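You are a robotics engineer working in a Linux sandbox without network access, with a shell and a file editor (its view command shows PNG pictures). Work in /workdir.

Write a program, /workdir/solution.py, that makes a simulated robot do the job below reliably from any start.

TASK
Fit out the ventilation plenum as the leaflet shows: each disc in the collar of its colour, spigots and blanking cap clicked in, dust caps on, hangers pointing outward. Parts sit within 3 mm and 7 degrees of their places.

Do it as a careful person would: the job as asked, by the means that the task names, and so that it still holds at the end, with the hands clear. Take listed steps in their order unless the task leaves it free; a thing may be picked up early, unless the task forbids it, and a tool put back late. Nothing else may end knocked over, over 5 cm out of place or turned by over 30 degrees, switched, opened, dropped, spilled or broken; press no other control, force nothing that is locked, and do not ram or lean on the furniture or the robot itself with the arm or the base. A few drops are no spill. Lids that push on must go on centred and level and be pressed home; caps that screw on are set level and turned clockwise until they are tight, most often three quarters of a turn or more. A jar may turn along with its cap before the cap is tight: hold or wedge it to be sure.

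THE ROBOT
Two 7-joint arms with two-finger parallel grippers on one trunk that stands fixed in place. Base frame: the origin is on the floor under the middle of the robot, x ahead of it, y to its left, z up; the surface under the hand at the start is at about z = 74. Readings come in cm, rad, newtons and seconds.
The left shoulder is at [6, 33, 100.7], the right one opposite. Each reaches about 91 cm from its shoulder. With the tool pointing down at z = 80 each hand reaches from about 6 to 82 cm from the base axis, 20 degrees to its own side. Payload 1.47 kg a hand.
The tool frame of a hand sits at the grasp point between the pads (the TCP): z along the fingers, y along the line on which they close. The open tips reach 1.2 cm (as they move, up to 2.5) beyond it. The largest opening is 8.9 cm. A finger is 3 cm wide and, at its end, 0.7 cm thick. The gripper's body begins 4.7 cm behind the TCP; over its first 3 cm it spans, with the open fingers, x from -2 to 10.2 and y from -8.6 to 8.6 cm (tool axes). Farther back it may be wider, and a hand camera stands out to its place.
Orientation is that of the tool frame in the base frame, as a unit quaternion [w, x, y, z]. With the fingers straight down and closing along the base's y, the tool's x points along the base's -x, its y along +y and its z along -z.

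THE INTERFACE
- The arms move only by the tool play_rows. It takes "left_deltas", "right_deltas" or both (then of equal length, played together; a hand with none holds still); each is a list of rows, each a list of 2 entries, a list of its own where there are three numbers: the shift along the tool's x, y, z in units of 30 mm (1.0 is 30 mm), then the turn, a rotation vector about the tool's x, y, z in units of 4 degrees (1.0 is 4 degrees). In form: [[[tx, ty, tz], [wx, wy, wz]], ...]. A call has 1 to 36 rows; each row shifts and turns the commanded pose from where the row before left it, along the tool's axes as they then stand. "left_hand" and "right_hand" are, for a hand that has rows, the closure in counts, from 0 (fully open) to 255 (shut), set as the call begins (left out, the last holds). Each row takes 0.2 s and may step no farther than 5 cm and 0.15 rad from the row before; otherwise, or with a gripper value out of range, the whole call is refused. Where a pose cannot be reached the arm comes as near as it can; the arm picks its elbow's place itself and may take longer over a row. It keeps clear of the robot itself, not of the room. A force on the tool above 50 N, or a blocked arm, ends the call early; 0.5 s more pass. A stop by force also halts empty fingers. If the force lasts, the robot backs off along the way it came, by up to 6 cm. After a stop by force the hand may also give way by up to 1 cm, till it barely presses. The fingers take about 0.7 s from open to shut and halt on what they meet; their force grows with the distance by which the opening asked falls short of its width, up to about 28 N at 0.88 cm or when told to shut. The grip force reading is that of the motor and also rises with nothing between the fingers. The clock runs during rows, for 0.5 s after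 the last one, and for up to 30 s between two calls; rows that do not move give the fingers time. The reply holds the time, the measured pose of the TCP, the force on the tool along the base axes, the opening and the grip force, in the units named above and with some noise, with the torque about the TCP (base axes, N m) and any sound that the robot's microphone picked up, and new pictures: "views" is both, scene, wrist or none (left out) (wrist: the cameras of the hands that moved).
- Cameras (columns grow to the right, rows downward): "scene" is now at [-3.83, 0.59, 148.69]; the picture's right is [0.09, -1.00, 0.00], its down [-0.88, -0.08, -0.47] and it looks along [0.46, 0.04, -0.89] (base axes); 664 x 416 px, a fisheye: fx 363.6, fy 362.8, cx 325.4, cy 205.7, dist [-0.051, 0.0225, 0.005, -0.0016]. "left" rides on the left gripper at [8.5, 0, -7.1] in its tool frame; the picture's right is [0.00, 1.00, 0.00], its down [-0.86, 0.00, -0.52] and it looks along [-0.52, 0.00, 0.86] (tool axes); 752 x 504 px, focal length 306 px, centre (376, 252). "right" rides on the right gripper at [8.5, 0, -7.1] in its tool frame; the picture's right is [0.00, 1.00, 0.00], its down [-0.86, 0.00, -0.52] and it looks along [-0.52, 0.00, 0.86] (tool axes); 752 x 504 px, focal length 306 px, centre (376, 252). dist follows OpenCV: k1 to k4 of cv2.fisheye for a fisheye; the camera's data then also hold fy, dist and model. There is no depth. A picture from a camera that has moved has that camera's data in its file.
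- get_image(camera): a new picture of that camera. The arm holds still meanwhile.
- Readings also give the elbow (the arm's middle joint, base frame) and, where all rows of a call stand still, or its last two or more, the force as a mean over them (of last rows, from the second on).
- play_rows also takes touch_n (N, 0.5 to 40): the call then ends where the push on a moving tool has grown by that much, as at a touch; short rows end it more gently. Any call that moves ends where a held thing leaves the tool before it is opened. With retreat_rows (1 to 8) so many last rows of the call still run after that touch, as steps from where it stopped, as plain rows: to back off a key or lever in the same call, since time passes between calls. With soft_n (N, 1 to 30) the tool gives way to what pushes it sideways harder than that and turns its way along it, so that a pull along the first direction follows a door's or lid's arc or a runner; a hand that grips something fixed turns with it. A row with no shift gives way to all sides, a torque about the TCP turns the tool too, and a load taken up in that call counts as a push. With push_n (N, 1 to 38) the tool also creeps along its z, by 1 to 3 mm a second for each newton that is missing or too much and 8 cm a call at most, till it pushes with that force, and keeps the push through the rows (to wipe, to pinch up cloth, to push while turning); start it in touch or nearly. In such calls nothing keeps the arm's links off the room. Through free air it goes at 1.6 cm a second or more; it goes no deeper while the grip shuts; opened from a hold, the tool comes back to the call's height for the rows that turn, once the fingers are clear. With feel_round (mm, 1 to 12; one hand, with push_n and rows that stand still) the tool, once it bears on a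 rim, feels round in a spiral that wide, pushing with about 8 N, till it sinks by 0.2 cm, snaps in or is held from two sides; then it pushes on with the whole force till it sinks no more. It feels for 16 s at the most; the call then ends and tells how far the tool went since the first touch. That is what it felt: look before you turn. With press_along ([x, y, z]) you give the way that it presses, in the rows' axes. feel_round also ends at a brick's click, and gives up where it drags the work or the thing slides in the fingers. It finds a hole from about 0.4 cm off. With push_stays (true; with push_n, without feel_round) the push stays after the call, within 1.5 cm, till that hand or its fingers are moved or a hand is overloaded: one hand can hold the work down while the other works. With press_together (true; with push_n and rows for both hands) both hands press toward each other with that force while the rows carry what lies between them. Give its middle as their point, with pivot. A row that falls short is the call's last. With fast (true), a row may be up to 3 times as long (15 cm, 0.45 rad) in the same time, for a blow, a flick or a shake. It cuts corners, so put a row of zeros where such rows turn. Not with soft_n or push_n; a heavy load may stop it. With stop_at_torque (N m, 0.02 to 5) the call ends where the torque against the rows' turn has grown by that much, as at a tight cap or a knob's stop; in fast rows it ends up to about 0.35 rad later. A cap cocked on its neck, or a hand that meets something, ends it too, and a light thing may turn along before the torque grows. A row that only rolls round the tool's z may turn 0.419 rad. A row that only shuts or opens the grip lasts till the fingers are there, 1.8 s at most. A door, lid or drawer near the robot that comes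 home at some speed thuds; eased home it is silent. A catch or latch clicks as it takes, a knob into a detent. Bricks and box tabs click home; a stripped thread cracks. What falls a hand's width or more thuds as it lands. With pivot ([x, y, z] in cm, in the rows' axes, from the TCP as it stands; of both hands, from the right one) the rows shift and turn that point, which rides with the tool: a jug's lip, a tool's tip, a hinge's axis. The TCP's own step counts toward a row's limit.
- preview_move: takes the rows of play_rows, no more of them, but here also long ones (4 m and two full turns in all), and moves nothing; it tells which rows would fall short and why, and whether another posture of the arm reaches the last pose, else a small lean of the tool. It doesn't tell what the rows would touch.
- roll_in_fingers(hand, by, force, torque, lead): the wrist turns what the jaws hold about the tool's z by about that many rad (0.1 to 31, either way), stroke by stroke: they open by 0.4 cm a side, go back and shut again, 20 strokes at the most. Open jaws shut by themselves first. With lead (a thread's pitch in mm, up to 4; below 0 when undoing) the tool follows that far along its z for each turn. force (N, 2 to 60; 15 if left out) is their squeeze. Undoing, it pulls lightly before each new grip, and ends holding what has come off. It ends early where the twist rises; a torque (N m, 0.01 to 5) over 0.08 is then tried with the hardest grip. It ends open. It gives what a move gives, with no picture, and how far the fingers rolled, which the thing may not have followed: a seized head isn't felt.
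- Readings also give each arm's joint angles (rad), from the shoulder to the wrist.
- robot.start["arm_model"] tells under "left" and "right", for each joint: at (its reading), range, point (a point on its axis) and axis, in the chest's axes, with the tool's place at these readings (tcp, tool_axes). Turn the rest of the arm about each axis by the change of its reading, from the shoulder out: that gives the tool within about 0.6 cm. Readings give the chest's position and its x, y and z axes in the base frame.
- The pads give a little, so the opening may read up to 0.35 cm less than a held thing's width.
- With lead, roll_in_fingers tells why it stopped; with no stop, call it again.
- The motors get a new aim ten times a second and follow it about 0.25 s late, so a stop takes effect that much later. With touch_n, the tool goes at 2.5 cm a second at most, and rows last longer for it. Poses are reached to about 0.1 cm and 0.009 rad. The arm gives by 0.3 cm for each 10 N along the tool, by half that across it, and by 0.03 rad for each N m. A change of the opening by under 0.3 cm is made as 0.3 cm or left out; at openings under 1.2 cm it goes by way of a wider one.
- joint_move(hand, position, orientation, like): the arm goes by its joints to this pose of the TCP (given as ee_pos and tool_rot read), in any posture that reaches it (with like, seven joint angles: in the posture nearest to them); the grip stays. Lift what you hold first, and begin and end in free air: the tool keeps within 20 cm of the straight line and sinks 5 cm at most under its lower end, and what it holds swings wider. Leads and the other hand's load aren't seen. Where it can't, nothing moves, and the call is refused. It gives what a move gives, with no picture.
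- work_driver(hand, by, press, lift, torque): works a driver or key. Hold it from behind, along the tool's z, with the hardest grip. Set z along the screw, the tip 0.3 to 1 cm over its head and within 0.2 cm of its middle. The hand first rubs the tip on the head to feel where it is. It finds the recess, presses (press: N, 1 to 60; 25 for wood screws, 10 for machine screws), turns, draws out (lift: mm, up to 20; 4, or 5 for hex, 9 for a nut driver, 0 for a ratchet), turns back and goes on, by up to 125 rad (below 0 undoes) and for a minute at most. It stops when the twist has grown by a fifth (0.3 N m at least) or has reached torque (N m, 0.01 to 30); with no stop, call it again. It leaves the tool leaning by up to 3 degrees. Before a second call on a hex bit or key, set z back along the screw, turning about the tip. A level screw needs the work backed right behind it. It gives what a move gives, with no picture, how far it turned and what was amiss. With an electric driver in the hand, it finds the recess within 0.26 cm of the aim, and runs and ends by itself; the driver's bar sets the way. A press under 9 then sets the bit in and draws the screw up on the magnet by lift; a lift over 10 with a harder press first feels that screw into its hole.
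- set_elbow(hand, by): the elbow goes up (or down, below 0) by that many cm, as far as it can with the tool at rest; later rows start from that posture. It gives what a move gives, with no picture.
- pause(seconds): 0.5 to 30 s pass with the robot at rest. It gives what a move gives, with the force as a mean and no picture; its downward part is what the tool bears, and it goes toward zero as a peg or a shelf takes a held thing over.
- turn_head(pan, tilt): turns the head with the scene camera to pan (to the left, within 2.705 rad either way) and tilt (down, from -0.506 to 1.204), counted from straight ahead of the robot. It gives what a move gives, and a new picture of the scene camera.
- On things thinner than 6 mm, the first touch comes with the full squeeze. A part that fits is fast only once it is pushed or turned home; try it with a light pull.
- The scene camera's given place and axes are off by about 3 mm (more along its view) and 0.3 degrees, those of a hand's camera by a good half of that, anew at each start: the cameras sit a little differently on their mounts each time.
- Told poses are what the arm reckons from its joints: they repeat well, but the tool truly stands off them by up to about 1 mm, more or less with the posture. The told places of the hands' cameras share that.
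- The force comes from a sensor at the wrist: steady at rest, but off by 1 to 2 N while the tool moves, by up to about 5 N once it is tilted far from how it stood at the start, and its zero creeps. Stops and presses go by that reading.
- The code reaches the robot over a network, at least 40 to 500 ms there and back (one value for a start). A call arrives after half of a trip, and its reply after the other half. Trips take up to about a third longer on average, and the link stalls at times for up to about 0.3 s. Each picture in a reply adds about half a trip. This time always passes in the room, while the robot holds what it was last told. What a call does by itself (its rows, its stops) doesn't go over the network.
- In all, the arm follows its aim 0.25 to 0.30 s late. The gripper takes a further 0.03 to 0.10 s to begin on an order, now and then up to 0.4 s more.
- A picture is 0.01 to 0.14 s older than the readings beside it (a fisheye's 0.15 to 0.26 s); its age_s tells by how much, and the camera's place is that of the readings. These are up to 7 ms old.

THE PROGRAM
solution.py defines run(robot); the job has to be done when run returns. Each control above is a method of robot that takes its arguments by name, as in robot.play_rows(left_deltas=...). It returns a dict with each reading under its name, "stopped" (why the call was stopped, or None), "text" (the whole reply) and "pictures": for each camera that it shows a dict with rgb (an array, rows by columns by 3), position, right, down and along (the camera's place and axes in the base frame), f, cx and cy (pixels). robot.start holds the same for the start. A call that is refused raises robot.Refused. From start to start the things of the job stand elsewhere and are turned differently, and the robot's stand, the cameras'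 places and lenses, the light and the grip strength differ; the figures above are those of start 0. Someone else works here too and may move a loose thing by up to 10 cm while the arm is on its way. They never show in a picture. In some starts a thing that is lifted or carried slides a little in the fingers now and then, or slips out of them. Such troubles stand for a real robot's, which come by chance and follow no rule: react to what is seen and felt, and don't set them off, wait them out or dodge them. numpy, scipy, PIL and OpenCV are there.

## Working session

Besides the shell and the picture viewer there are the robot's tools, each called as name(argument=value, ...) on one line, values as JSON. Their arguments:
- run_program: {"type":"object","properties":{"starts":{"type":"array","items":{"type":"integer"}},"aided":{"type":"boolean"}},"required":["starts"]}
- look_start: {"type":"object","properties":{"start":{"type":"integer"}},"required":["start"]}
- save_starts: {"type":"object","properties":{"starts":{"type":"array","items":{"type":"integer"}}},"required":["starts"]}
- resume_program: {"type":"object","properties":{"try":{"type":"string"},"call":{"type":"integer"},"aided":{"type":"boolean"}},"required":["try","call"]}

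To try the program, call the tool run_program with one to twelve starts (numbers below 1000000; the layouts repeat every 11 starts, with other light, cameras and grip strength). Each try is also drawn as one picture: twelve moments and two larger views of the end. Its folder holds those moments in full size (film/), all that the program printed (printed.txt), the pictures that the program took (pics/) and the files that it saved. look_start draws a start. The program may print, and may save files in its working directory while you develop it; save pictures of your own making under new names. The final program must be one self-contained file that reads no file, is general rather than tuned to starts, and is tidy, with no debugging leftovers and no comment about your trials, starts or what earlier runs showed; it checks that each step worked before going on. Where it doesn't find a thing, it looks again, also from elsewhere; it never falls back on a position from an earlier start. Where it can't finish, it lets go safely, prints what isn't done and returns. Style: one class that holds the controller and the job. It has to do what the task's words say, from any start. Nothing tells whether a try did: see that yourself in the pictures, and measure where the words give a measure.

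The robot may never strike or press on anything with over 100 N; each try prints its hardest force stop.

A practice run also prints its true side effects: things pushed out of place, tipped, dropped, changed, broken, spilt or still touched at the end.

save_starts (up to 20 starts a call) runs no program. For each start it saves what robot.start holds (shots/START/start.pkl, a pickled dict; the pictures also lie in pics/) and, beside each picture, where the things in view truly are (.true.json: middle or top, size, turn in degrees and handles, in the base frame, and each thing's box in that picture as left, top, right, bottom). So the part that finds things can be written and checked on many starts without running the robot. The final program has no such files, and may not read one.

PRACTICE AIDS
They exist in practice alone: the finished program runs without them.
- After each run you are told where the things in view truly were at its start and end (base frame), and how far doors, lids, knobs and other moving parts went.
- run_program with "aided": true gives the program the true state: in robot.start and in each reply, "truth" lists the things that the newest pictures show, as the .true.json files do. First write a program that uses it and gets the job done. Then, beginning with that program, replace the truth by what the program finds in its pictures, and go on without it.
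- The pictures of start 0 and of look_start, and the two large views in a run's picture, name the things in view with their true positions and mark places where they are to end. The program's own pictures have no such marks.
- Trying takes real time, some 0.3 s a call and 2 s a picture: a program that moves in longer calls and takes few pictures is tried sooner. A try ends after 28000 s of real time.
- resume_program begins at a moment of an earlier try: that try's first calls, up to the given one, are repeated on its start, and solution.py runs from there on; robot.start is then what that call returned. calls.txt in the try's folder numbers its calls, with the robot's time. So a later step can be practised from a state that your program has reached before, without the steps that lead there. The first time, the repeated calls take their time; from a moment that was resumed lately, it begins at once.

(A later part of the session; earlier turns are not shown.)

```bash
cd /workdir && cat src/10_shapes.py src/20_vision.py
```

```text
# ---------------------------------------------------------------- shapes

def edge_samples(points, tangents, one_face, other_face):
    """Points on edges, each with its tangent and the normals of the two faces that meet there."""
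    return np.stack(np.broadcast_arrays(points, tangents, one_face, other_face), 1)


def block(x, y, z, spacing=0.35):
    ends = np.sort(np.array([x, y, z], float))
    axes, edges = np.eye(3), []
    for a, b, c in ((0, 1, 2), (1, 2, 0), (2, 0, 1)):
        length = ends[a, 1] - ends[a, 0]
        count = max(1, round(length / spacing))
        run = np.outer(ends[a, 0] + (np.arange(count) + 0.5) * length / count, axes[a])
        for i, j in itertools.product((0, 1), repeat=2):
            points = run + ends[b, i] * axes[b] + ends[c, j] * axes[c]
            edges.append(edge_samples(points, axes[a], axes[b] * (2 * i - 1), axes[c] * (2 * j - 1)))
    return Record(edges=np.concatenate(edges), corners=grid(*ends), ends=ends, radii=None)


def tube(outer, inner, z, centre=(0, 0), sides=48, spacing=0.4):
    radial, middle = circle(1, sides), np.array([*centre, 0.0])
    around = np.cross(UP, radial)
    edges = [edge_samples(middle + radius * radial + height * UP, around, side * radial, end * UP)
             for radius, side in ((outer, 1), (inner, -1)) if radius for height, end in zip(z, (-1, 1))]
    facet = around * math.tan(math.pi / sides)
    edges += [edge_samples(middle + outer * radial + height * UP, UP, radial - facet, radial + facet)
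              for height in np.arange(z[0] + spacing, z[1] - spacing / 2, spacing)]
    ends = np.array([(c - outer, c + outer) for c in centre] + [z])
    corners = np.concatenate([middle + circle(outer, 24, height) for height in z])
    return Record(edges=np.concatenate(edges), corners=corners, ends=ends, radii=(outer, inner))


def marking(points, tangents):
    """A line on a surface, which shows from every side."""
    return edge_samples(points, tangents, UP, -UP)


def ring(radius, count, centre):
    return marking(circle(radius, count) + centre, np.cross(UP, circle(1, count)))


def shape(*solids, markings=()):
    corners = np.concatenate([solid.corners for solid in solids])
    middle = (corners.min(0) + corners.max(0)) / 2
    return Record(solids=solids, edges=np.concatenate([solid.edges for solid in solids] + list(markings)),
                  corners=corners, middle=middle, radius=np.linalg.norm(corners - middle, axis=1).max())


def middle_of(thing):
    return apply(thing.pose, thing.body.middle)


def hidden(body, T, points, eye, margin):
    """Which points a shape at a pose, grown by a margin, hides from the eye."""
    points, eye = apply(inverse(T), points), apply(inverse(T), eye)
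    rays = eye - points + 1e-9
    covered = np.zeros(len(points), bool)
    for solid in body.solids:
        low, high = (solid.ends[:, 0] - margin - points) / rays, (solid.ends[:, 1] + margin - points) / rays
        enter, leave = np.minimum(low, high).max(1).clip(min=0), np.maximum(low, high).min(1).clip(max=1)
        if solid.radii is None:
            covered |= enter < leave
            continue
        offset, run = points[:, :2] - solid.ends[:2].mean(1), (rays[:, :2] ** 2).sum(1)
        nearest = -(offset * rays[:, :2]).sum(1) / run
        miss = (offset ** 2).sum(1) - nearest ** 2 * run
        outer, bore = (np.sqrt((radius ** 2 - miss).clip(min=0) / run)
                       for radius in (solid.radii[0] + margin, solid.radii[1] and solid.radii[1] - margin))
        enter, leave = np.maximum(enter, nearest - outer), np.minimum(leave, nearest + outer)
        covered |= (enter < leave) & ((enter < nearest - bore) | (leave > nearest + bore))
    return covered


def resting(body, turn, centre):
    """The pose in which a shape, turned so, touches the plane z = 0 with a point of it over the origin."""
    x, y, _ = apply(turn, centre)
    return pose((-x, -y, -apply(turn, body.corners)[:, 2].min())) @ turn


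# ---------------------------------------------------------------- the hand

FULL_OPENING = 8.88
CAMERA, CAMERA_SLANT = np.array([8.5, 0.0, -7.1]), 31.1
DOWN = spin("y", 180)


def tip_reach(opening):
    """How far the fingertips stand beyond the TCP; the fingers swing on links."""
    return math.sqrt(5.5 ** 2 - (opening / 2 - 0.9) ** 2) - 2.99


@lru_cache(maxsize=32)
def fingers(narrow, wide):
    """The room that the fingers and the palm take while the opening goes from wide to narrow."""
    tip, solids = tip_reach(narrow), [block((-2.1, 2.1), (-5.1, 5.1), (-7.5, -4.7), 1.0)]
    for side in (-1, 1):
        for half, inner, outer, back, front in ((1.5, 0, 0.75, 0.9, 0), (1.6, 0, 1.3, 4.0, 0.9),
                                                (1.3, -0.6, 2.4, 5.2, 3.9), (1.0, -0.6, 3.5, 6.4, 5.0),
                                                (1.0, -0.6, 4.2, 9.5, 6.2)):
            solids.append(block((-half, half), (side * (narrow / 2 + inner), side * (wide / 2 + outer)),
                                (tip - back, tip - front), 0.75))
    return shape(*solids)


HOUSING = shape(block((-3.6, 3.6), (-5.2, 5.2), (-15, -7), 1.2), block((-5.4, -3), (-2, 2), (-13, -7.8), 1.2),
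                block((6.8, 10.3), (-1.6, 1.6), (-9, -5.4), 0.8), block((3, 7), (-0.7, 0.7), (-11.5, -8), 1.2),
                tube(6, 0, (-32, -15), sides=16, spacing=2.5))


@lru_cache(maxsize=32)
def hand_points(narrow, wide):
    bodies = (fingers(narrow, wide), HOUSING)
    return np.concatenate([body.edges[:, 0] for body in bodies] + [body.corners for body in bodies])


# ---------------------------------------------------------------- the things of the job

BENCH_HEIGHT = 74.0
LID, COLLAR_TOP = 7.5, 8.9
COLLARS = [(0.345 + 4.14 * row, 8.48 * column) for row in (1, -1) for column in (1, 0, -1)]
PLENUM = shape(block((-9.18, 9.18), (-13.45, 13.45), (0, LID), 0.5),
               *[tube(3.03, 2.64, (LID, COLLAR_TOP), centre) for centre in COLLARS],
               *[tube(2.8, 1.72, (LID - 0.1, LID), centre) for centre in COLLARS],
               *[block((-2.4, 2.4), (side * 13.4, side * 14.6), (2.65, 6.65)) for side in (-1, 1)],
               *[block((end * 9.1, end * 10.8), (side * 6.7, side * 10.7), (0, 1.2), 2)
                 for end in (-1, 1) for side in (-1, 1)])
RACK = shape(block((-3, 3), (-7.5, 7.5), (0, 0.6)),
             *[block((-2.93, 2.93), (y - 1, y + 1), (0.6, 3.1)) for y in (-3, 4.5)])
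LEAFLET, LEAFLET_LEAN, LEAFLET_TOP = shape(block((0, 0.05), (-21, 21), (0.5, 30.2), 1.0)), 30, 27
LEAFLET_ROOM = shape(*[block((height / 2 - 0.3, 17), (-21.5, 21.5), (0, height + 2.25), 50)
                       for height in np.arange(0, LEAFLET_TOP, 2.25)])

HOLE_RADII = {"orange": 0.225, "purple": 0.29, "yellow": 0.355, "blue": 0.42, "green": 0.48}
DISCS = {colour: shape(tube(2.5, 0, (0, 0.4)), tube(0.6, 0, (0.4, 2.2), sides=16, spacing=0.7),
                       markings=[ring(radius, 8, hole) for face in (0.01, 0.39) for hole in circle(1.36, 6, face)])
         for colour, radius in HOLE_RADII.items()}
DISC = DISCS["yellow"]
BLANKING_CAP = shape(tube(2.45, 2.2, (0, 1.0)), tube(3.0, 0, (1.0, 1.4)),
                     block((-1.75, 1.75), (-0.37, 0.37), (1.4, 3.2), 0.5))
SPIGOT = shape(tube(2.45, 2.3, (0, 1.0)), tube(3.05, 2.3, (1.0, 1.4)), tube(2.8, 2.56, (1.4, 5.4)),
               markings=[ring(2.8, 48, height * UP) for height in (4.0, 4.3)])
DUST_CAP = shape(tube(2.4, 2.25, (0, 1.2)), tube(2.9, 0, (1.2, 1.5)),
                 block((-1.72, 1.72), (-0.37, 0.37), (1.5, 3.3), 0.5))
HANGER = shape(block((0, 0.2), (-2, 2), (0.05, 8.5)), block((0, 3), (-2, 2), (8.25, 8.5)),
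               tube(0.82, 0, (8.5, 8.7), (1.68, 0), sides=16),
               markings=[marking(grid([0], np.linspace(-1.8, 1.8, 10), [8.5]), (0, 1, 0))])


def rests(body, tilts, period, step, centre=None, height=0.0):
    """Poses in which a shape may lie on the bench: each tilt at headings up to its period."""
    centre = body.middle if centre is None else centre
    return [lifted(resting(body, spin("z", heading) @ spin("y", tilt), centre), height)
            for tilt in tilts for heading in range(0, period, step)]


def tumbles(body, lying, rolls):
    """Poses in which a shape may end after a fall: at all tilts, that of lying over included, and some rolls."""
    return [resting(body, spin("z", heading) @ spin("y", tilt) @ spin("z", roll), body.middle)
            for tilt in {0, 180, *np.arange(lying % 12, 180, 12)} for roll in rolls
            for heading in np.linspace(0, 360, 1 + round(29 * math.sin(math.radians(tilt))), endpoint=False)]


def grasp(point, lean, bite, width):
    """The tool's pose, leaning about its closing line, with its fingertips bite cm past a point."""
    return pose(point) @ spin("y", lean) @ DOWN @ pose((0, 0, bite - tip_reach(width)))


def grip(width, play, period, choices):
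    """Ways to hold a part: for each choice of grasp and cost, a row of the tool poses that its symmetry makes alike."""
    tools = [[spin("z", heading) @ tool for heading in range(0, 360, period)] for tool, _ in choices]
    return Record(width=width, opening=round(width + play, 1), tools=np.array(tools),
                  costs=np.array([cost for _, cost in choices]))


def top_grip(width, floor, bite, period, headings=(0,)):
    """Grasps from above on a knob, rib or tube, best with the fingertips just clear of the plate under it."""
    choices = []
    for lean, heading, spare in itertools.product(range(-30, 31, 10), headings, (0.25, 0.9)):
        height = floor + spare + 1.5 * abs(math.sin(math.radians(lean))) + bite * math.cos(math.radians(lean))
        choices.append((spin("z", heading) @ grasp((0, 0, height), lean, bite, width),
                        (lean / 18) ** 2 + 4 * (spare - 0.25)))
    return grip(width, 1.3, period, choices)


def rim_grip(width, height, period):
    """Grasps from all sides across a round part's rim."""
    return grip(width, 1.4, period, [(spin("z", heading) @ grasp((0, 0, height), lean, bite, width), 2.2 - bite)
                                     for heading in range(0, period, 15) for lean in range(0, 360, 10)
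                                     for bite in (0.5, 1.2)])


def cross_grip(width, middles, closing, bite):
    """Grasps from all sides with the closing line along the part's x or z."""
    turn = spin("z", 90) if closing == "x" else spin("x", 90)
    return grip(width, 1.8, 360, [(pose(middle) @ turn @ grasp((0, 0, 0), lean, bite, width) @ spin("z", flip), 3.0)
                                  for middle in middles for lean in range(0, 360, 15) for flip in (0, 180)])


def hanger_grip(points, leans, bites):
    """Grasps across a hanger's width; the camera is best placed where it sees the back of the plate."""
    return grip(4.0, 1.4, 360, [(grasp(point, -lean, bite, 4.0) @ spin("z", flip),
                                 ((lean - 32) / 30) ** 2 + flip / 120 + (max(bites) - bite))
                                for point in points for lean in leans for bite in bites for flip in (0, 180)])


def straddle(opening):
    """Ways to set one fingertip on a lying hanger's plate and one on its flange, so as to drag it."""
    choices = []
    for slope, lean, aside in itertools.product((12, 19, 27, 35), (-16, -8, 0, 8, 16), (-0.8, 0, 0.8)):
        on_flange = pose((opening * math.sin(math.radians(slope)), aside, 8.7)) @ spin("y", slope - 90)
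        tips = on_flange @ pose((-opening / 2, 0, 1.5 * abs(math.sin(math.radians(lean))))) @ spin("x", lean) @ DOWN
        choices += [(tips @ spin("z", flip) @ pose(-tip_reach(opening) * UP),
                     ((slope - 23) / 12) ** 2 + (lean / 10) ** 2 + abs(aside)) for flip in (90, -90)]
    return grip(opening, 0, 360, choices)


def fingertips(body, T):
    """Ways to set the shut fingertips on top of a part at a pose, so as to drag it."""
    middle = apply(T, body.middle)
    probes = middle + grid(span(0.7, 0.7), span(0.7, 0.7), np.arange(0, 4, 0.2))
    top = probes[hidden(body, T, probes, middle + 999 * UP, 0), 2].max(initial=middle[2])
    spot = inverse(T) @ pose((*middle[:2], top))
    return grip(0, 0, 360, [(spot @ spin("z", heading) @ grasp((0, 0, 0), lean, 0, 0), 3 + (lean / 20) ** 2)
                            for heading in range(0, 360, 20) for lean in range(-40, 41, 10)])


# How each kind of thing is found:
#   bodies: its shape in each colour; probe: the height at which that colour shows;
#   rests: how it may lie, the usual way first; spread: how far from its colour these are centred;
#   tumbles: how it may lie after a fall.
# How it is fitted:
#   grips: the first is for fitting it, the others only for moving it about; lays: how it is put down;
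#   seat: its height on the plenum; entry: how deep it goes in; inside: how far above its seat it is past the rim;
#   push: the force that takes it home; clicks: whether that is heard.
CLICK_FORCE = 36
HANGER_BEND = (0.6, 0, 7.6)
STRADDLE = straddle(4.0)
RELEASES = np.array([spin("z", heading) @ spin("y", lean) @ spin("x", slope) @ DOWN
                     for heading, lean, slope in grid(np.arange(0, 360, 20), span(70, 7), span(54, 27))
                     if math.hypot(lean, slope) < 71])
RACK_KIND = Record(bodies={"wood": RACK}, probe=1.0, spread=-1, rests=rests(RACK, [0], 360, 6))
KINDS = {
    "hanger": Record(
        bodies={"grey": HANGER}, probe=2.0, spread=0.9,
        rests=rests(HANGER, [71.3, 82, 93], 360, 8, HANGER_BEND) + rests(HANGER, [65], 360, 8, HANGER_BEND, 0.3),
        tumbles=tumbles(HANGER, 90, [0, 90, 180, 270]),
        grips=[hanger_grip([HANGER_BEND], range(12, 53, 5), (0.6, 0.9, 1.2)),
               hanger_grip([HANGER_BEND, *grid([0.3, 2.2], [0], [8.4]), *grid([0.1], [0], [6, 4.5, 3])],
                           range(-180, 180, 15), (0.5, 0.9)),
               cross_grip(0.2, [(0.1, 0, 5.2)], "x", 0.3)],
        lays=rests(HANGER, [71.3], 360, 30), seat=2.95, entry=3.7, inside=3.2, push=5, clicks=False),
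    "disc": Record(
        bodies=DISCS, probe=0.4, spread=-1, rests=rests(DISC, [0], 60, 10), tumbles=tumbles(DISC, 136.5, [0, 20, 40]),
        grips=[top_grip(1.2, 0.4, 0.7, 60, range(0, 60, 15)), rim_grip(5.0, 0.2, 60)],
        lays=rests(DISC, [0], 1, 1), seat=LID, entry=1.4, inside=0.9, push=6, clicks=False),
    "blanking cap": Record(
        bodies={"black": BLANKING_CAP}, probe=1.4, spread=-1, rests=rests(BLANKING_CAP, [0], 180, 10),
        tumbles=tumbles(BLANKING_CAP, 146, [0, 45, 90, 135]),
        grips=[top_grip(0.8, 1.4, 0.7, 180), rim_grip(6.0, 1.2, 180)],
        lays=rests(BLANKING_CAP, [0], 180, 30), seat=LID + 0.4, entry=1.0, inside=0.5, push=CLICK_FORCE, clicks=True),
    "spigot": Record(
        bodies={"grey": SPIGOT}, probe=2.5, spread=-1, rests=rests(SPIGOT, [0], 1, 1), tumbles=tumbles(SPIGOT, 94, [0]),
        grips=[top_grip(5.6, 1.4, 1.6, 15), rim_grip(5.6, 3.4, 15), cross_grip(5.4, [(0, 0, 2.7)], "z", 0.3)],
        lays=rests(SPIGOT, [0], 1, 1), seat=LID + 0.4, entry=1.0, inside=0.5, push=CLICK_FORCE, clicks=True),
    "dust cap": Record(
        bodies={"red": DUST_CAP}, probe=1.5, spread=-1, rests=rests(DUST_CAP, [0], 180, 10),
        tumbles=tumbles(DUST_CAP, 144, [0, 45, 90, 135]),
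        grips=[top_grip(0.8, 1.5, 0.7, 180), rim_grip(5.8, 1.35, 180)],
        lays=rests(DUST_CAP, [0], 180, 30), seat=LID + 4.6, entry=1.2, inside=1.0, push=22, clicks=False),
}


# ---------------------------------------------------------------- pictures

# Hues as log(R / B) and log(G / sqrt(R B)), counted from the hue of the bench top.
HUES = {"bench": (0, 0), "grey": (-0.21, 0), "wood": (0.27, 0.05), "red": (0.75, -0.42), "orange": (0.95, 0.03),
        "yellow": (0.9, 0.42), "green": (-0.28, 0.5), "blue": (-0.9, -0.1), "purple": (-0.47, -0.48)}
CHANNELS = np.array([[1 / 3, 1 / 3, 1 / 3], [1, 0, -1], [-0.5, 1, -0.5]], np.float32)
SUBLEVELS = 64
SIGHTED, CERTAIN = 0.42, 0.52  # shares of a thing's outline that show
TUMBLED = 30  # the tilt from which a part no longer counts as merely propped up


def log_levels(colours):
    """Log brightness and the two hues of each pixel."""
    return cv2.transform(np.log(colours / np.float32(SUBLEVELS) + 16), CHANNELS)


def develop(picture, hand, tool, opening, mount):
    """A view: smoothed colours, the strength and direction of edges, the pixels clear of the hand, and the camera."""
    colours = cv2.GaussianBlur(picture["rgb"].astype(np.int16) * SUBLEVELS, (0, 0), 0.7)
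    levels = log_levels(colours)
    dx, dy = (cv2.Sobel(levels, cv2.CV_32F, *order, scale=1 / 8) for order in ((1, 0), (0, 1)))
    xx, yy, xy = (cv2.GaussianBlur(np.einsum("ijk,ijk->ij", a, b), (0, 0), 0.7)
                  for a, b in ((dx, dx), (dy, dy), (dx, dy)))
    grain = np.dstack([xx - yy, 2 * xy]) / (xx + yy + 0.03 ** 2)[..., None]
    told = pose(picture["position"], np.array([picture[axis] for axis in ("right", "down", "along")]).T)
    told = pose(told[:3, 3], turn_of(told))
    view = Record(colours=colours, grain=(grain * 127).astype(np.int8), hand=hand, tool=tool, told=told,
                  camera=told @ mount, focal=picture["f"], centre=np.array([picture["cx"], picture["cy"]]) - 0.5)
    view.free = clear_of(view, [apply(tool, np.maximum(solid.corners, (-99, -99, -6)))
                                for solid in fingers(round(opening, 1), round(opening, 1)).solids], 4)
    return view


def clear_of(view, hulls, margin):
    """The pixels that lie clear, by a margin, of the picture's border and of the hulls of some sets of points."""
    covered = np.ones(view.colours.shape[:2], np.uint8)
    covered[1:-1, 1:-1] = 0
    for corners in hulls:
        cv2.fillConvexPoly(covered, cv2.convexHull(project(view, corners).clip(-9999, 9999).astype(np.int32)), 1)
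    return cv2.dilate(covered, np.ones((2 * margin + 1,) * 2, np.uint8)) == 0


def hulls_of(things):
    return [apply(thing.pose, solid.corners) for thing in things for solid in thing.body.solids]


def project(view, points):
    local = apply(inverse(view.camera), points)
    return local[..., :2] / np.maximum(local[..., 2:], 0.1) * view.focal + view.centre


def lookup(image, pixels):
    """The nearest pixels of an image; those outside it come from its border."""
    columns = (pixels[..., 0] + 0.5).clip(0, image.shape[1] - 1).astype(np.intp)
    rows = (pixels[..., 1] + 0.5).clip(0, image.shape[0] - 1).astype(np.intp)
    return image.reshape(-1, *image.shape[2:]).take(rows * image.shape[1] + columns, axis=0)


def bench_level(views):
    """Brightness and hue of the bench top: the commonest brownish colour in these views."""
    levels = np.concatenate([log_levels(view.colours[::4, ::4])[view.free[::4, ::4]] for view in views])
    level = np.array([0, 0.27, 0])
    for width in (0.15, 0.12, 0.08):
        level = np.median(levels[np.abs(levels[:, 1:] - level[1:]).max(1) < width], axis=0)
    return level


def sort_colours(view, bench):
    """Give each pixel the number of its nearest hue, and its brightness over that of the bench."""
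    levels = log_levels(view.colours) - bench.astype(np.float32)
    nearest = np.full(levels.shape[:2], np.inf, np.float32)
    view.hues = np.zeros(levels.shape[:2], np.uint8)
    for number, (a, b) in enumerate(HUES.values()):
        distance = (levels[..., 1] - a) ** 2 + (levels[..., 2] - b) ** 2
        view.hues[distance < nearest] = number
        nearest = np.minimum(nearest, distance)
    view.brightness = (levels[..., 0] * 50).clip(-127, 127).astype(np.int8)


def showing(view, pixels, colour):
    """Which pixels have a colour; black and white are the dark and the bright greys."""
    if colour in HUES:
        return lookup(view.hues, pixels) == list(HUES).index(colour)
    brightness = lookup(view.brightness, pixels) / 50
    if colour == "white":
        return (showing(view, pixels, "grey") | showing(view, pixels, "bench")) & (brightness > 0.4)
    return showing(view, pixels, "grey") & (brightness < -0.15)


def colour_share(views, points, colour, others=()):
    """For each point, the share of the views that show a colour there; none counts where it shows another thing."""
    agree, seen, hulls = np.zeros(len(points)), np.full(len(points), 1e-6), hulls_of(others)
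    for view in views:
        pixels = project(view, points)
        free = lookup(view.free & clear_of(view, hulls, 1), pixels)
        agree += showing(view, pixels, colour) & free
        seen += free
    return agree / seen


def coloured(views, part, others):
    """The share of a part's body, as far as the views show its place, that has the part's colour."""
    body, agree = part.body, [False]
    points = apply(part.pose, body.middle + 0.8 * (body.edges[:, 0] - body.middle))
    for view in views:
        shown = lookup(view.free, project(view, points))
        for other in others:
            shown &= ~hidden(other.body, other.pose, points, view.camera[:3, 3], 0)
        agree.extend(showing(view, project(view, points[shown]), part.colour))
    return np.mean(agree)


# ---------------------------------------------------------------- outlines

def outline(view, body, T, others=()):
    """The points of a shape's outline that a view shows, and the normals of the outline in the picture."""
    eye = view.camera[:3, 3]
    sight = apply(inverse(T), eye) - body.edges[:, 0]
    edges = body.edges[(body.edges[:, 2] * sight).sum(1) * (body.edges[:, 3] * sight).sum(1) < 0]
    points, tangents = apply(T, edges[:, 0]), edges[:, 1] @ T[:3, :3].T
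    shown = lookup(view.free, project(view, points)) & ~hidden(body, T, points, eye, -0.02)
    middle = apply(T, body.middle)
    way = unit(eye - middle)
    for other in others:
        apart = middle_of(other) - middle
        if np.linalg.norm(apart - way * max(apart @ way, 0)) < body.radius + other.body.radius:
            shown &= ~hidden(other.body, other.pose, points, eye, 0.1)
    points, tangents = points[shown], tangents[shown]
    along = unit(project(view, points + 0.01 * tangents) - project(view, points))
    return points, along[:, ::-1] * (1, -1)


def unexplained(view, things):
    """The view without the edges that known things account for."""
    grain = view.grain.copy()
    for thing in things:
        points, normals = outline(view, thing.body, thing.pose)
        ends = project(view, points)[:, None] + normals[:, None, ::-1] * ((-2, 2), (2, -2))
        cv2.polylines(grain, ends.round().astype(np.int32), False, 0, 3)
    return Record(**{**vars(view), "grain": grain})


def agreement(view, pixels, normals):
    """From -1 to 1: how clearly the picture has an edge with that normal at each pixel."""
    grain = lookup(view.grain, pixels)
    a, b = normals[..., 0], normals[..., 1]
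    return grain[..., 0] * ((a * a - b * b) / 127) + grain[..., 1] * (2 * a * b / 127)


def match_shifts(views, body, T, shifts, others=()):
    """For each shift of a shape from a pose, how well its outline lies on edges in the views."""
    total, count = np.zeros(len(shifts)), 30
    for view in views:
        points, normals = outline(view, body, T, others)
        stride = 1 + len(points) * len(shifts) // 100000
        points, normals = points[::stride], normals[::stride]
        total += agreement(view, project(view, points + shifts[:, None]), normals).sum(1) * stride
        count += len(points) * stride
    return total / count


def best_match(views, body, T, frame, turns, shifts, others=(), caution=1):
    """The pose that suits the views best among some turns and shifts of T in a frame; caution favours small ones."""
    turned = [stepped(T, np.r_[0, 0, 0, np.radians(turn)], frame) for turn in turns]
    shifts = shifts @ frame[:3, :3].T
    scores = np.array([match_shifts(views, body, candidate, shifts, others) for candidate in turned])
    scores -= caution * (0.002 * np.linalg.norm(turns, axis=1)[:, None] + 0.03 * np.linalg.norm(shifts, axis=1))
    turn, shift = np.unravel_index(scores.argmax(), scores.shape)
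    return pose(shifts[shift]) @ turned[turn]


def edge_terms(view, body, T, others, reach):
    """Pair the outline's points with picture edges up to reach pixels away.

    Gives the points, how their pixels move across the outline as they move, the misses and the weights.
    """
    points, normals = outline(view, body, T, others)
    if not len(points):
        return Record(points=points, slopes=points, misses=np.zeros(0), weights=np.zeros(0), support=np.zeros(0))
    offsets = np.arange(-reach - 1, reach + 1.1, 0.5)
    probes = project(view, points)[:, None] + normals[:, None] * offsets[:, None]
    profile = cv2.remap(view.colours, probes.astype(np.float32), None, cv2.INTER_LINEAR,
                        borderMode=cv2.BORDER_REPLICATE) @ CHANNELS.T
    change = np.linalg.norm(profile[:, 2:] - profile[:, :-2], axis=2)
    before, here, after = change[:, :-2], change[:, 1:-1], change[:, 2:]
    clarity = agreement(view, probes[:, 2:-2], normals[:, None]).clip(min=0) * ((here >= before) & (here > after))
    best = np.arange(len(points)), (clarity * np.sqrt(here) * np.exp(-(offsets[2:-2] / reach) ** 2)).argmax(1)
    between = (after - before)[best] / np.maximum((2 * here - before - after)[best], 1e-6) / 4
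    misses = offsets[2:-2][best[1]] + between.clip(-0.25, 0.25)
    local = apply(inverse(view.camera), points)
    scale = view.focal / local[:, 2]
    slopes = np.column_stack([normals, -(normals * local[:, :2]).sum(1) / local[:, 2]]) * scale[:, None]
    return Record(points=points, slopes=slopes @ view.camera[:3, :3].T, misses=misses,
                  weights=clarity[best] / (1 + (misses / (0.4 * reach)) ** 2),
                  support=clarity[best] * (np.abs(misses) < 0.8 + 0.04 * scale))


def jacobian(terms, frame):
    """How the outline's pixels move as its points are stepped in a frame."""
    turning = np.cross(terms.points - frame[:3, 3], terms.slopes)
    return np.hstack([terms.slopes @ frame[:3, :3], turning @ frame[:3, :3]])


def stiffness(slack):
    """The weight of a prior that lets a pose shift by slack[:3] cm and turn by slack[3:] degrees."""
    return 1 / np.maximum(np.r_[slack[:3], np.radians(slack[3:])], 1e-5) ** 2


def fit(views, body, T, slack, others=(), frame=None, reaches=(4, 3, 2, 2, 1.5)):
    """Move a shape from a pose onto the edges in the views; gives the pose and the share of its outline seen."""
    frame = pose(apply(T, body.middle)) if frame is None else frame
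    step, prior = np.zeros(6), stiffness(slack)
    for reach in reaches:
        normal, pull, support = np.diag(prior), -prior * step, []
        for view in views:
            terms = edge_terms(view, body, stepped(T, step, frame), others, reach)
            J = jacobian(terms, frame @ pose(step[:3]))
            normal = normal + J.T * terms.weights @ J
            pull = pull + J.T * terms.weights @ terms.misses
            support.extend(terms.support)
        step = step + np.linalg.solve(normal, pull)
    return stepped(T, step, frame), sum(support) / (len(support) + 10)


def askew(kind, T):
    """By how many degrees a thing at a pose, or at each of a stack, is tilted from its usual way of lying."""
    return np.degrees(np.arccos(np.clip(T[..., 2, :3] @ kind.rests[0][2, :3], -1, 1)))


def laid_flat(kind, body, T, level):
    """The nearest pose in which a thing lies on the bench in its usual way."""
    up = T[:3, :3] @ kind.rests[0][2, :3]
    turn = unit(np.cross(up, UP)) * math.acos(np.clip(up[2], -1, 1))
    T = stepped(T, np.r_[0, 0, 0, turn], pose(apply(T, body.middle)))
    return lifted(T, level - apply(T, body.corners)[:, 2].min())


def settle(views, kind, body, T, level, others):
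    """Fit a thing as lying flat on the bench, unless it clearly fits better propped up; gives pose and support."""
    free = fit(views, body, T, (0.5, 0.5, 0.3, 4, 4, 5), others)
    flat = laid_flat(kind, body, free[0], level)
    if askew(kind, free[0]) > TUMBLED or abs(flat[2, 3] - free[0][2, 3]) > 2:
        return free
    flat = best_match(views, body, flat, pose(apply(flat, body.middle)), grid([0], [0], span(4, 2)),
                      grid(span(0.6, 0.1), span(0.6, 0.1), [0]), others)
    flat = fit(views, body, flat, (0.5, 0.5, 0.03, 0, 0, 5), others)
    return flat if flat[1] > free[1] - 0.08 else free


def calibrate(views, T, mounts):
    """Fit the plenum's pose and the errors of both cameras' mounts together; gives the pose and the mounts."""
    hands = list(mounts)
    prior = np.concatenate([stiffness((5, 5, 0.03, 0, 0, 10))] + [stiffness((0.03, 0.03, 0.05, 0.04, 0.04, 0.04))] * 2)
    steps = np.concatenate([np.zeros(6)] + [np.r_[mounts[hand][:3, 3], turn_of(mounts[hand])] for hand in hands])
    steps[2] = T[2, 3] - BENCH_HEIGHT
    start = lifted(T, -steps[2])
    for reach in (7, 6, 5, 4, 3, 2, 2, 1.5):
        normal, pull = np.diag(prior), -prior * steps
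        for view in views:
            terms = edge_terms(view, PLENUM, T, (), reach)
            J, column = np.zeros((len(terms.points), 18)), 6 + 6 * hands.index(view.hand)
            J[:, :6], J[:, column:column + 6] = jacobian(terms, T), -jacobian(terms, view.camera)
            normal = normal + J.T * terms.weights @ J
            pull = pull + J.T * terms.weights @ terms.misses
        steps = steps + np.linalg.solve(normal, pull)
        T = start @ pose(steps[:3], steps[3:6])
        mounts = {hand: pose(step[:3], step[3:]) for hand, step in zip(hands, steps[6:].reshape(2, 6))}
        for view in views:
            view.camera = view.told @ mounts[view.hand]
    return T, mounts
```

```bash
cd /workdir && cat src/30_maps.py dbg.py sm.py
```

```text
# ---------------------------------------------------------------- maps of the bench

CELL = 0.3
MAP_ORIGIN, MAP_SIZE = np.array([5.0, -90.0]), (600, 370)


def cells_of(points):
    """Map coordinates, as the column and row of a picture, of points in the base frame."""
    return (np.asarray(points)[..., :2] - MAP_ORIGIN) / CELL


def points_of(mask, height):
    return np.column_stack([np.column_stack([columns, rows]) * CELL + MAP_ORIGIN, np.full(len(rows), height)])


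def paint(image, points, value):
    """Fill the convex hull of points on a map."""
    hull = cv2.convexHull(np.round(cells_of(points) * 16).astype(np.int32))
    return cv2.fillConvexPoly(image, hull, float(value), shift=4)


def region(points):
    return paint(np.zeros(MAP_SIZE, np.uint8), points, 1) > 0


def brush(radius):
    return cv2.getStructuringElement(cv2.MORPH_ELLIPSE, (2 * round(radius / CELL) + 1,) * 2)


def grown(mask, radius):
    """A mask grown by a radius, or shrunk if that is negative."""
    return (cv2.dilate if radius > 0 else cv2.erode)(mask.astype(np.uint8), brush(abs(radius))) > 0


def around(point, radius):
    return region(circle(radius, 32) + point)


def patches(mask):
    """The connected parts of a mask, the largest first."""
    _, labels, stats, _ = cv2.connectedComponentsWithStats(mask.astype(np.uint8))
    return (labels == number + 1 for number in np.argsort(-stats[1:, cv2.CC_STAT_AREA]))


def colour_map(views, colour, area, height, others=()):
    shares = np.zeros(MAP_SIZE, np.float32)
    shares[area] = colour_share(views, points_of(area, height), colour, others)
    return shares


def height_map(things, ground, omit=None):
    """The ground raised to the tops of the things' solids, without the round solids that are centred on omit."""
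    heights = np.zeros(MAP_SIZE, np.float32)
    for corners in sorted(hulls_of(things), key=lambda corners: corners[:, 2].max()):
        if omit is None or len(corners) == 8 or np.linalg.norm(corners.mean(0)[:2] - omit[:2, 3]) > 0.5:
            paint(heights, corners, corners[:, 2].max())
    return np.maximum(heights, ground)


def widened(heights, margin):
    return cv2.dilate(heights, brush(margin))


def headroom(heights, tools, points):
    """For each pose, how far the lowest of the points that ride with it stands over a height map."""
    room = []
    for first in range(0, len(tools), 100):
        moved = apply(tools[first:first + 100], points)
        room.extend((moved[..., 2] - lookup(heights, cells_of(moved))).min(1))
    return np.array(room)


# ---------------------------------------------------------------- finding things

def find_plenum(views):
    """The plenum's pose from its pattern of coloured collars, or None."""
    area = region(grid((20, 95), (-55, 55)))
    shares = [colour_map(views, colour, area, BENCH_HEIGHT + COLLAR_TOP - 0.4) for colour in DISCS]
    ring = brush(3.1).astype(np.float32)
    ring[3:-3, 3:-3] -= brush(2.2)
    rings = np.max([cv2.filter2D(share, -1, ring / ring.sum()) for share in shares], axis=0)
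    places = points_of(grown(rings > 0.25, 12) & area, BENCH_HEIGHT)
    if not len(places):
        return None
    found = []
    for heading in range(-88, 90, 4):
        offsets = apply(spin("z", heading), [(*centre, 0) for centre in COLLARS])
        score = lookup(rings, cells_of(places[:, None] + offsets)).sum(1)
        found.append((score.max(), pose(places[score.argmax()]) @ spin("z", heading)))
    T = max(found, key=lambda item: item[0])[1]
    T, support = fit(views, PLENUM, T, (1, 1, 0.1, 0, 0, 3), reaches=(8, 6, 6, 5, 5, 4))
    return T if support > 0.2 else None


def collar_colours(views, plenum):
    """The colour of each collar."""
    colours = [*DISCS, "black"]
    rims = [apply(plenum, circle(2.85, 24, COLLAR_TOP) + (*centre, 0)) for centre in COLLARS]
    shares = [{colour: colour_share(views, rim, colour).mean() for colour in colours} for rim in rims]
    return max(itertools.permutations(colours), key=lambda order: sum(map(dict.get, shares, order)))


def find_bench(views, plenum):
    """The bench top: the rectangle, square to the plenum, as far as the bench's colour goes."""
    xs, ys = np.arange(-40, 45, 0.5), np.arange(-70, 70, 0.5)
    top = colour_share(views, apply(plenum, grid(xs, ys, [0])), "bench").reshape(len(xs), -1) > 0.55

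    def extent(places, filled):
        gaps = np.r_[places[0], places[(filled < 0.25) & (np.abs(places) > 19)], places[-1]]
        return gaps[gaps < 0].max(), gaps[gaps > 0].min()
    return region(apply(plenum, grid(extent(xs, top[:, np.abs(ys) < 55].mean(1)),
                                     extent(ys, top[np.abs(xs) < 18].mean(0)), [0])))


def find_leaflet(views, area, plenum):
    """The pose of the middle of the leaflet's foot, or None."""
    level = plenum.pose[2, 3]
    white = grown(grown(colour_map(views, "white", area, level, [plenum]) > 0.6, -0.6), 0.6)
    core = grown(grown(white, 4), -6)
    if not core.any():
        return None
    sheet = points_of(grown(next(patches(core)), 4.5) & white, level)

    def foot(heading):
        local = apply(spin("z", -heading), sheet)
        return local[local[:, 0] < np.percentile(local[:, 0], 0.5) + 2]
    heading = max(range(-25, 26), key=lambda heading: len(foot(heading)))
    T = spin("z", heading) @ pose(foot(heading).mean(0) - (1, 0, 0))
    shifts = grid(span(1.5, 0.3), span(10, 0.3), [0]) @ T[:3, :3].T
    T = pose(shifts[match_shifts(views, LEAFLET, T @ spin("y", LEAFLET_LEAN), shifts).argmax()]) @ T
    leaning, _ = fit(views, LEAFLET, T @ spin("y", LEAFLET_LEAN), (1, 1, 0.1, 0, 0, 3), (), T, (8, 6, 4, 3, 2))
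    return leaning @ spin("y", -LEAFLET_LEAN)


def clearest(views, point, others, count):
    """The nearest few views that show a point."""
    def shows(view):
        eye = view.camera[:3, 3]
        return lookup(view.free, project(view, point)) and not any(
            hidden(other.body, other.pose, point[None], eye, 0)[0] for other in others)
    return sorted(filter(shows, views), key=lambda view: np.linalg.norm(view.camera[:3, 3] - point))[:count]


def find_things(views, kind, colour, area, level, others):
    """Fitted poses and their support for the things of a kind and colour in an area, the best first."""
    tinted = colour_map(views, colour, area, level + kind.probe, others) > 0.4
    tinted = grown(tinted, 0.3) & grown(grown(tinted, -0.3), 0.6)
    body, found = kind.bodies[colour], []
    for patch in patches(grown(grown(tinted, 2), kind.spread - 2) & area):
        places = points_of(patch, level)
        middle = places[np.linalg.norm(places - places.mean(0), axis=1).argmin()]
        near = clearest(views, middle + UP * kind.probe, others, 4)
        if not near:
            continue
        scores = np.array([match_shifts(near, body, pose(middle) @ rest, places - middle) for rest in kind.rests])
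        while scores.max() > 0.18:
            rest, place = np.unravel_index(scores.argmax(), scores.shape)
            found.append(settle(near, kind, body, pose(places[place]) @ kind.rests[rest], level, others))
            scores[:, np.linalg.norm(places - places[place], axis=1) < 4] = 0
    tops = cv2.erode(height_map(others, np.float32(level + 0.3)), brush(0.6))
    return sorted((item for item in found if headroom(tops, item[0][None], body.edges[:, 0])[0] > -1),
                  key=lambda item: -item[1])


def tiles(places):
    """Places in groups that are small enough to be seen alike."""
    while len(places):
        middle = places[np.linalg.norm(places - places[0], axis=1) < 6.5].mean(0)
        near = np.linalg.norm(places - middle, axis=1) < 6.5
        yield places[near]
        places = places[~near]


def find_fallen(views, kind, colour, area, level, others, perched):
    """Fitted poses and their support for parts that lie in any way: on the bench, or perched on other things."""
    body, found = kind.bodies[colour], []
    tops = height_map([other for other in others if other.body is not LEAFLET_ROOM], np.float32(level))
    area = area & (height_map(others, tops) == tops) & ((tops > level) | (not perched))
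    if perched:
        alike = [other for other in others if getattr(other, "colour", None) == colour]
        tinted = colour_map(views, colour, area, tops[area] + 1, alike) > 0.6
    else:
        tinted = colour_map(views, colour, area, level + 1.5, others) > 0.4
    tinted = grown(grown(grown(tinted, 0.6), -1.2), 1.8) & (np.indices(MAP_SIZE).sum(0) % 2 == 0)
    views, under = [unexplained(view, others) for view in views], cv2.erode(tops, brush(0.3))
    for places in tiles(points_of(tinted, 0)):
        middle = places.mean(0) + UP * (np.median(lookup(tops, cells_of(places))) if perched else level)
        near, guesses = clearest(views, middle + 2.5 * UP, others, 3), []
        if len(near) < 1 + perched:
            continue
        for rest in kind.tumbles:
            points = apply(rest, body.edges[::5, 0])
            heights = (lookup(under, cells_of(places[:, None] + points)) - points[:, 2]).max(1) if perched else level
            spots = places + np.outer(heights, UP)
            scores = match_shifts(near, body, pose(middle) @ rest, spots - middle)
            guesses.append((scores.max(), pose(spots[scores.argmax()]) @ rest))
        for _, T in sorted(guesses, key=lambda guess: -guess[0])[:30]:
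            for slack in ((0.3, 0.3, 0.02, 0.3, 0.3, 6), (0.5, 0.5, 0.3, 6, 6, 6)):
                T, support = fit(near, body, T, slack, others, reaches=(3, 2, 2, 1.5))
                sunk = level - apply(T, body.corners)[:, 2].min()
                if support > SIGHTED and sunk < 0.3 and -1.6 < headroom(under, T[None], body.corners)[0] < 0.6:
                    found.append((T, support))
    return [(T, support - 0.03) for T, support in found
            if coloured(views, Record(body=body, pose=T, colour=colour), others) > 0.7]


# ======== development only
import pickle, time, os, traceback, resource
np.set_printoptions(precision=2, suppress=True, linewidth=200)
RESUME = None
def yaw_of(T): return math.degrees(math.atan2(T[1, 0], T[0, 0]))
def fmt(T): return f"({T[0,3]:.2f},{T[1,3]:.2f},{T[2,3]:.2f} y{yaw_of(T):.0f} t{tilt_of(T):.1f})"
def brief(x):
    if isinstance(x, np.ndarray): return fmt(x) if x.shape == (4, 4) else str(np.round(x, 2)) if x.size < 8 else f'arr{x.shape}'
    if isinstance(x, Record):
        if hasattr(x, 'moves'): return f'drag({x.cost:.1f} {x.hand} {fmt(x.source.pose)} -> {fmt(x.moves[-1] @ x.source.pose)})'
        if hasattr(x, 'cost'): return f"plan({x.cost:.1f}" + (f" {x.hand} {x.source.part.colour} {x.source.part.name} {fmt(x.source.pose)} -> {fmt(x.goal)} {'seat' if x.target.seat else 'VIA'} w{x.grip.width} lean {180-tilt_of(x.source.pose@x.grasp):.0f})" if hasattr(x, 'hand') else ')')
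        if hasattr(x, 'name'): return f"{x.colour} {x.name} {fmt(x.pose)}"
        return 'rec'
    if isinstance(x, (list, tuple)): return f'[{len(x)}]'
    if isinstance(x, float): return f'{x:.2f}'
    return str(x)[:60]
_fit = fit
LOG = open('log.txt', 'w', buffering=1)
def fit(views, body, T, slack, *a, **k):
    Q, s = _fit(views, body, T, slack, *a, **k)
    if JOB.stack and JOB.stack[-1] not in ('take_stock', 'find_workplace'): JOB.log(f'fit {fmt(T)} -> {fmt(Q)} sup {s:.2f}')
    return Q, s
class Debug(PlenumJob):
    n, stack, truth = 0, [], None
    def log(self, s): LOG.write(f"{self.n:4d} {self.state['time_s']:6.1f} {' ' * len(self.stack)}{s}\n")
    def call(self, control, **arguments):
        opts = ' '.join(f'{k}={brief(v)}' for k, v in arguments.items() if k not in ('fast', 'press_along', 'orientation', 'like', 'hand', 'position'))
        try: r = super().call(control, **arguments)
        except self.robot.Refused as x:
            self.log(f'. {control} {opts} REFUSED {x}'); raise
        self.n += 1
        extra = ' | '.join(l[:150] for l in r['text'].splitlines() if l.startswith(('heard', 'stopped', 'the ', 'row ')) or 'short' in l)
        if 'truth' in r and control == 'get_image': self.truth = r['truth']
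        if control == 'get_image':
            pickle.dump(dict(n=self.n, hand=self.hand, tool=self.tool(), opening=self.reading('grip_width'), mounts=self.mounts, levels=self.bench_levels, truth=r.get('truth'), stack=list(self.stack),
                             pic={k: v for k, v in r['pictures'][arguments['camera']].items() if k != 'rgb'}, plenum=self.plenum and self.plenum.pose,
                             held=self.held and (self.held.part.name, self.held.in_hand), things=[(getattr(t, 'name', None), t.pose) for t in self.things()]), META); META.flush()
        self.log(f". {control[:4]} {opts.replace('_deltas','')} > {self.hand[0]} {self.tool()[:3,3]} F{self.reading('contact_force')} w{self.reading('grip_width')}" + (f" q{np.round(self.reading('joint angles'),1)} e{np.round(self.reading('elbow'))}" if arguments.get('fast') else '') + f" {extra}")
        return r
    def true_of(self, name, T):
        body = list(KINDS[name].bodies.values())[0]; mid = body.middle if name != 'hanger' else np.array([1.5, 0, 4.25]); c = apply(T, mid)
        ts = [t for t in self.truth or [] if name in t['name']]
        if not ts: return ''
        t = min(ts, key=lambda t: np.linalg.norm(c - t['centre'])); per = {'hanger': 360, 'disc': 60, 'spigot': 15}.get(name, 180)
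        return f"TRUE err {c - t['centre']} yaw {(yaw_of(T) - t['yaw'] + per / 2) % per - per / 2:.1f} tilt {tilt_of(T):.1f}/{t['tilt']}"
    def after(self, m, a, out):
        if m == 'locate': self.log(self.true_of(a[0].name, a[0].pose))
        if m == 'measure_held': self.log(f'in_hand {self.held.in_hand[:3,3]} ' + self.true_of(self.held.part.name, a[0].tool @ self.held.in_hand))
        if m == 'sits': self.log(self.true_of(a[0].name, a[0].pose) + f' col {coloured(a[1], a[0], self.things()):.2f}')
        if m == 'take_stock': self.log(f'parts {len(self.parts)} ' + '; '.join(brief(p) for p in self.parts if lookup(a[1], cells_of(middle_of(p)))))
        if m == 'find_workplace': self.log('fixtures ' + ' '.join(fmt(f.pose) for f in self.fixtures))
        if m in ('find_workplace', 'insert', 'set_down', 'look_around'):
            def strip(p): return p and Record(name=p.name, colour=p.colour, pose=p.pose)
            pickle.dump(dict(n=self.n, arms=self.arms, mounts=self.mounts, hand=self.hand, bench=np.packbits(self.bench), levels=self.bench_levels, fixtures=self.fixtures, parts=[strip(p) for p in self.parts],
                             seats=[Record(**{**vars(s), 'part': strip(s.part)}) for s in self.seats]), open(f'state_{self.n}.pkl', 'wb'))
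    def find_workplace(self):
        if not RESUME: return super().find_workplace()
        D = pickle.load(open(RESUME, 'rb'))
        def dress(p): return p and new_part(p.name, p.colour, p.pose)
        self.n, self.arms, self.mounts, self.hand, self.bench_levels, self.fixtures = (D[k] for k in ('n', 'arms', 'mounts', 'hand', 'levels', 'fixtures'))
        self.bench = np.unpackbits(D['bench']).reshape(MAP_SIZE) > 0; self.fixtures = [Record(body=b, pose=f.pose) for b, f in zip((PLENUM, LEAFLET_ROOM, RACK), self.fixtures)]; self.plenum = self.fixtures[0]; self.parts = [dress(p) for p in D['parts']]; self.seats = D['seats']
        for s in self.seats: s.part = dress(s.part)
        self.doubt = D.get('doubt')
def wrap(m):
    f = getattr(Debug, m)
    def g(self, *a, **k):
        if m == 'measure_held': self.log('prior ' + self.true_of(self.held.part.name, a[0].tool @ self.held.in_hand).replace('TRUE', 'SLIDE'))
        self.log(f"{m}({', '.join(map(brief, a))})"); self.stack.append(m); t0 = time.process_time()
        try: out = f(self, *a, **k)
        except Exception as x:
            self.stack.pop(); self.log(f'!! {m}: {x!r}'); raise
        self.stack.pop(); dt = time.process_time() - t0
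        if out is not None and not isinstance(out, list) or dt > 3: self.log(f'= {m}: {brief(out)} cpu {dt:.1f}')
        self.after(m, a, out)
        return out
    setattr(Debug, m, g)
for m in '''park find_workplace take_stock look_around views_of_bench righting way_out detour plan locate pick measure_held let_go set_down line_up enter press_home insert sits do_step
 drag recover inspect review reseat free_hand'''.split():
    if hasattr(Debug, m): wrap(m)
def run(robot):
    global JOB, META
    META = open('meta.pkl', 'wb'); JOB = Debug(robot)
    try: JOB.run()
    except Exception: print(traceback.format_exc()[-1500:])
    print('t', JOB.state['time_s'], 'calls', JOB.n, 'cpu', round(time.process_time()), 'MB', resource.getrusage(0).ru_maxrss // 1024)
import sys,re
for d in sys.argv[1:]:
    print('==',d);line=''
    for l in open(d+'/log.txt'):
        s=l[12:].strip();n=l[:4].strip()
        if s.startswith('pick('):
            print(line);m=re.search(r'plan\((\S+) (\w)\w+ (\w+ [\w ]+?) \((\S+?),(\S+?),.*-> \((\S+?),(\S+?),.*\) (\w+) w(\S+) lean (\d+)',s);g=m.groups();line=f"{n} {g[1]} {g[2]} c{g[0]} ({float(g[3]):.0f},{float(g[4]):.0f}) {g[7] if g[7]=='VIA' else ''} L{g[9]}"
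        elif s.startswith('fit'): line+=' s'+s.split('sup ')[1][1:]
        elif s.startswith('drag('): print(line);line=n+' '+s[:110]
        elif 'SLIDE err' in s:
            m=re.search(r'err \[(.*)\] yaw (\S+) tilt (\S+)',s);e=[round(float(x)*10,1) for x in m.group(1).split()];line+=f" prior{e}".replace(', ',',') if 2.5<max(map(abs,e))<40 else ''
        elif 'TRUE err' in s:
            m=re.search(r'TRUE err \[(.*)\] yaw (\S+) tilt (\S+)',s);e=[round(float(x)*10) for x in m.group(1).split()];line+='' if max(map(abs,e))>40 else f" {'H' if 'in_hand' in s else 'E'}{e}".replace(', ',',')+(f'y{m.group(2)}' if 'spig' not in line else '')+(f't{m.group(3)}' if m.group(3) not in('0.0/0',) else '')
        elif s.startswith('!!'): line+=' '+s[:90]
        elif 'feel_round' in s: line+=' FEEL'+(re.search(r'touch: (\[.*?\])',s) or [0,''])[1]
        elif 'push_n=3' in s: line+=' P'+('!' if 'snap' in s else '?')
        elif s.startswith(('look_around','search_bench','put_aside','is_fast','recover','= is_fast')): line+=' '+s[:30]
        elif 'limit at' in s or 'REFUSED' in s or 'blocked' in s: line+=' <<'+s[-100:]+'>>'
    print(line)
```

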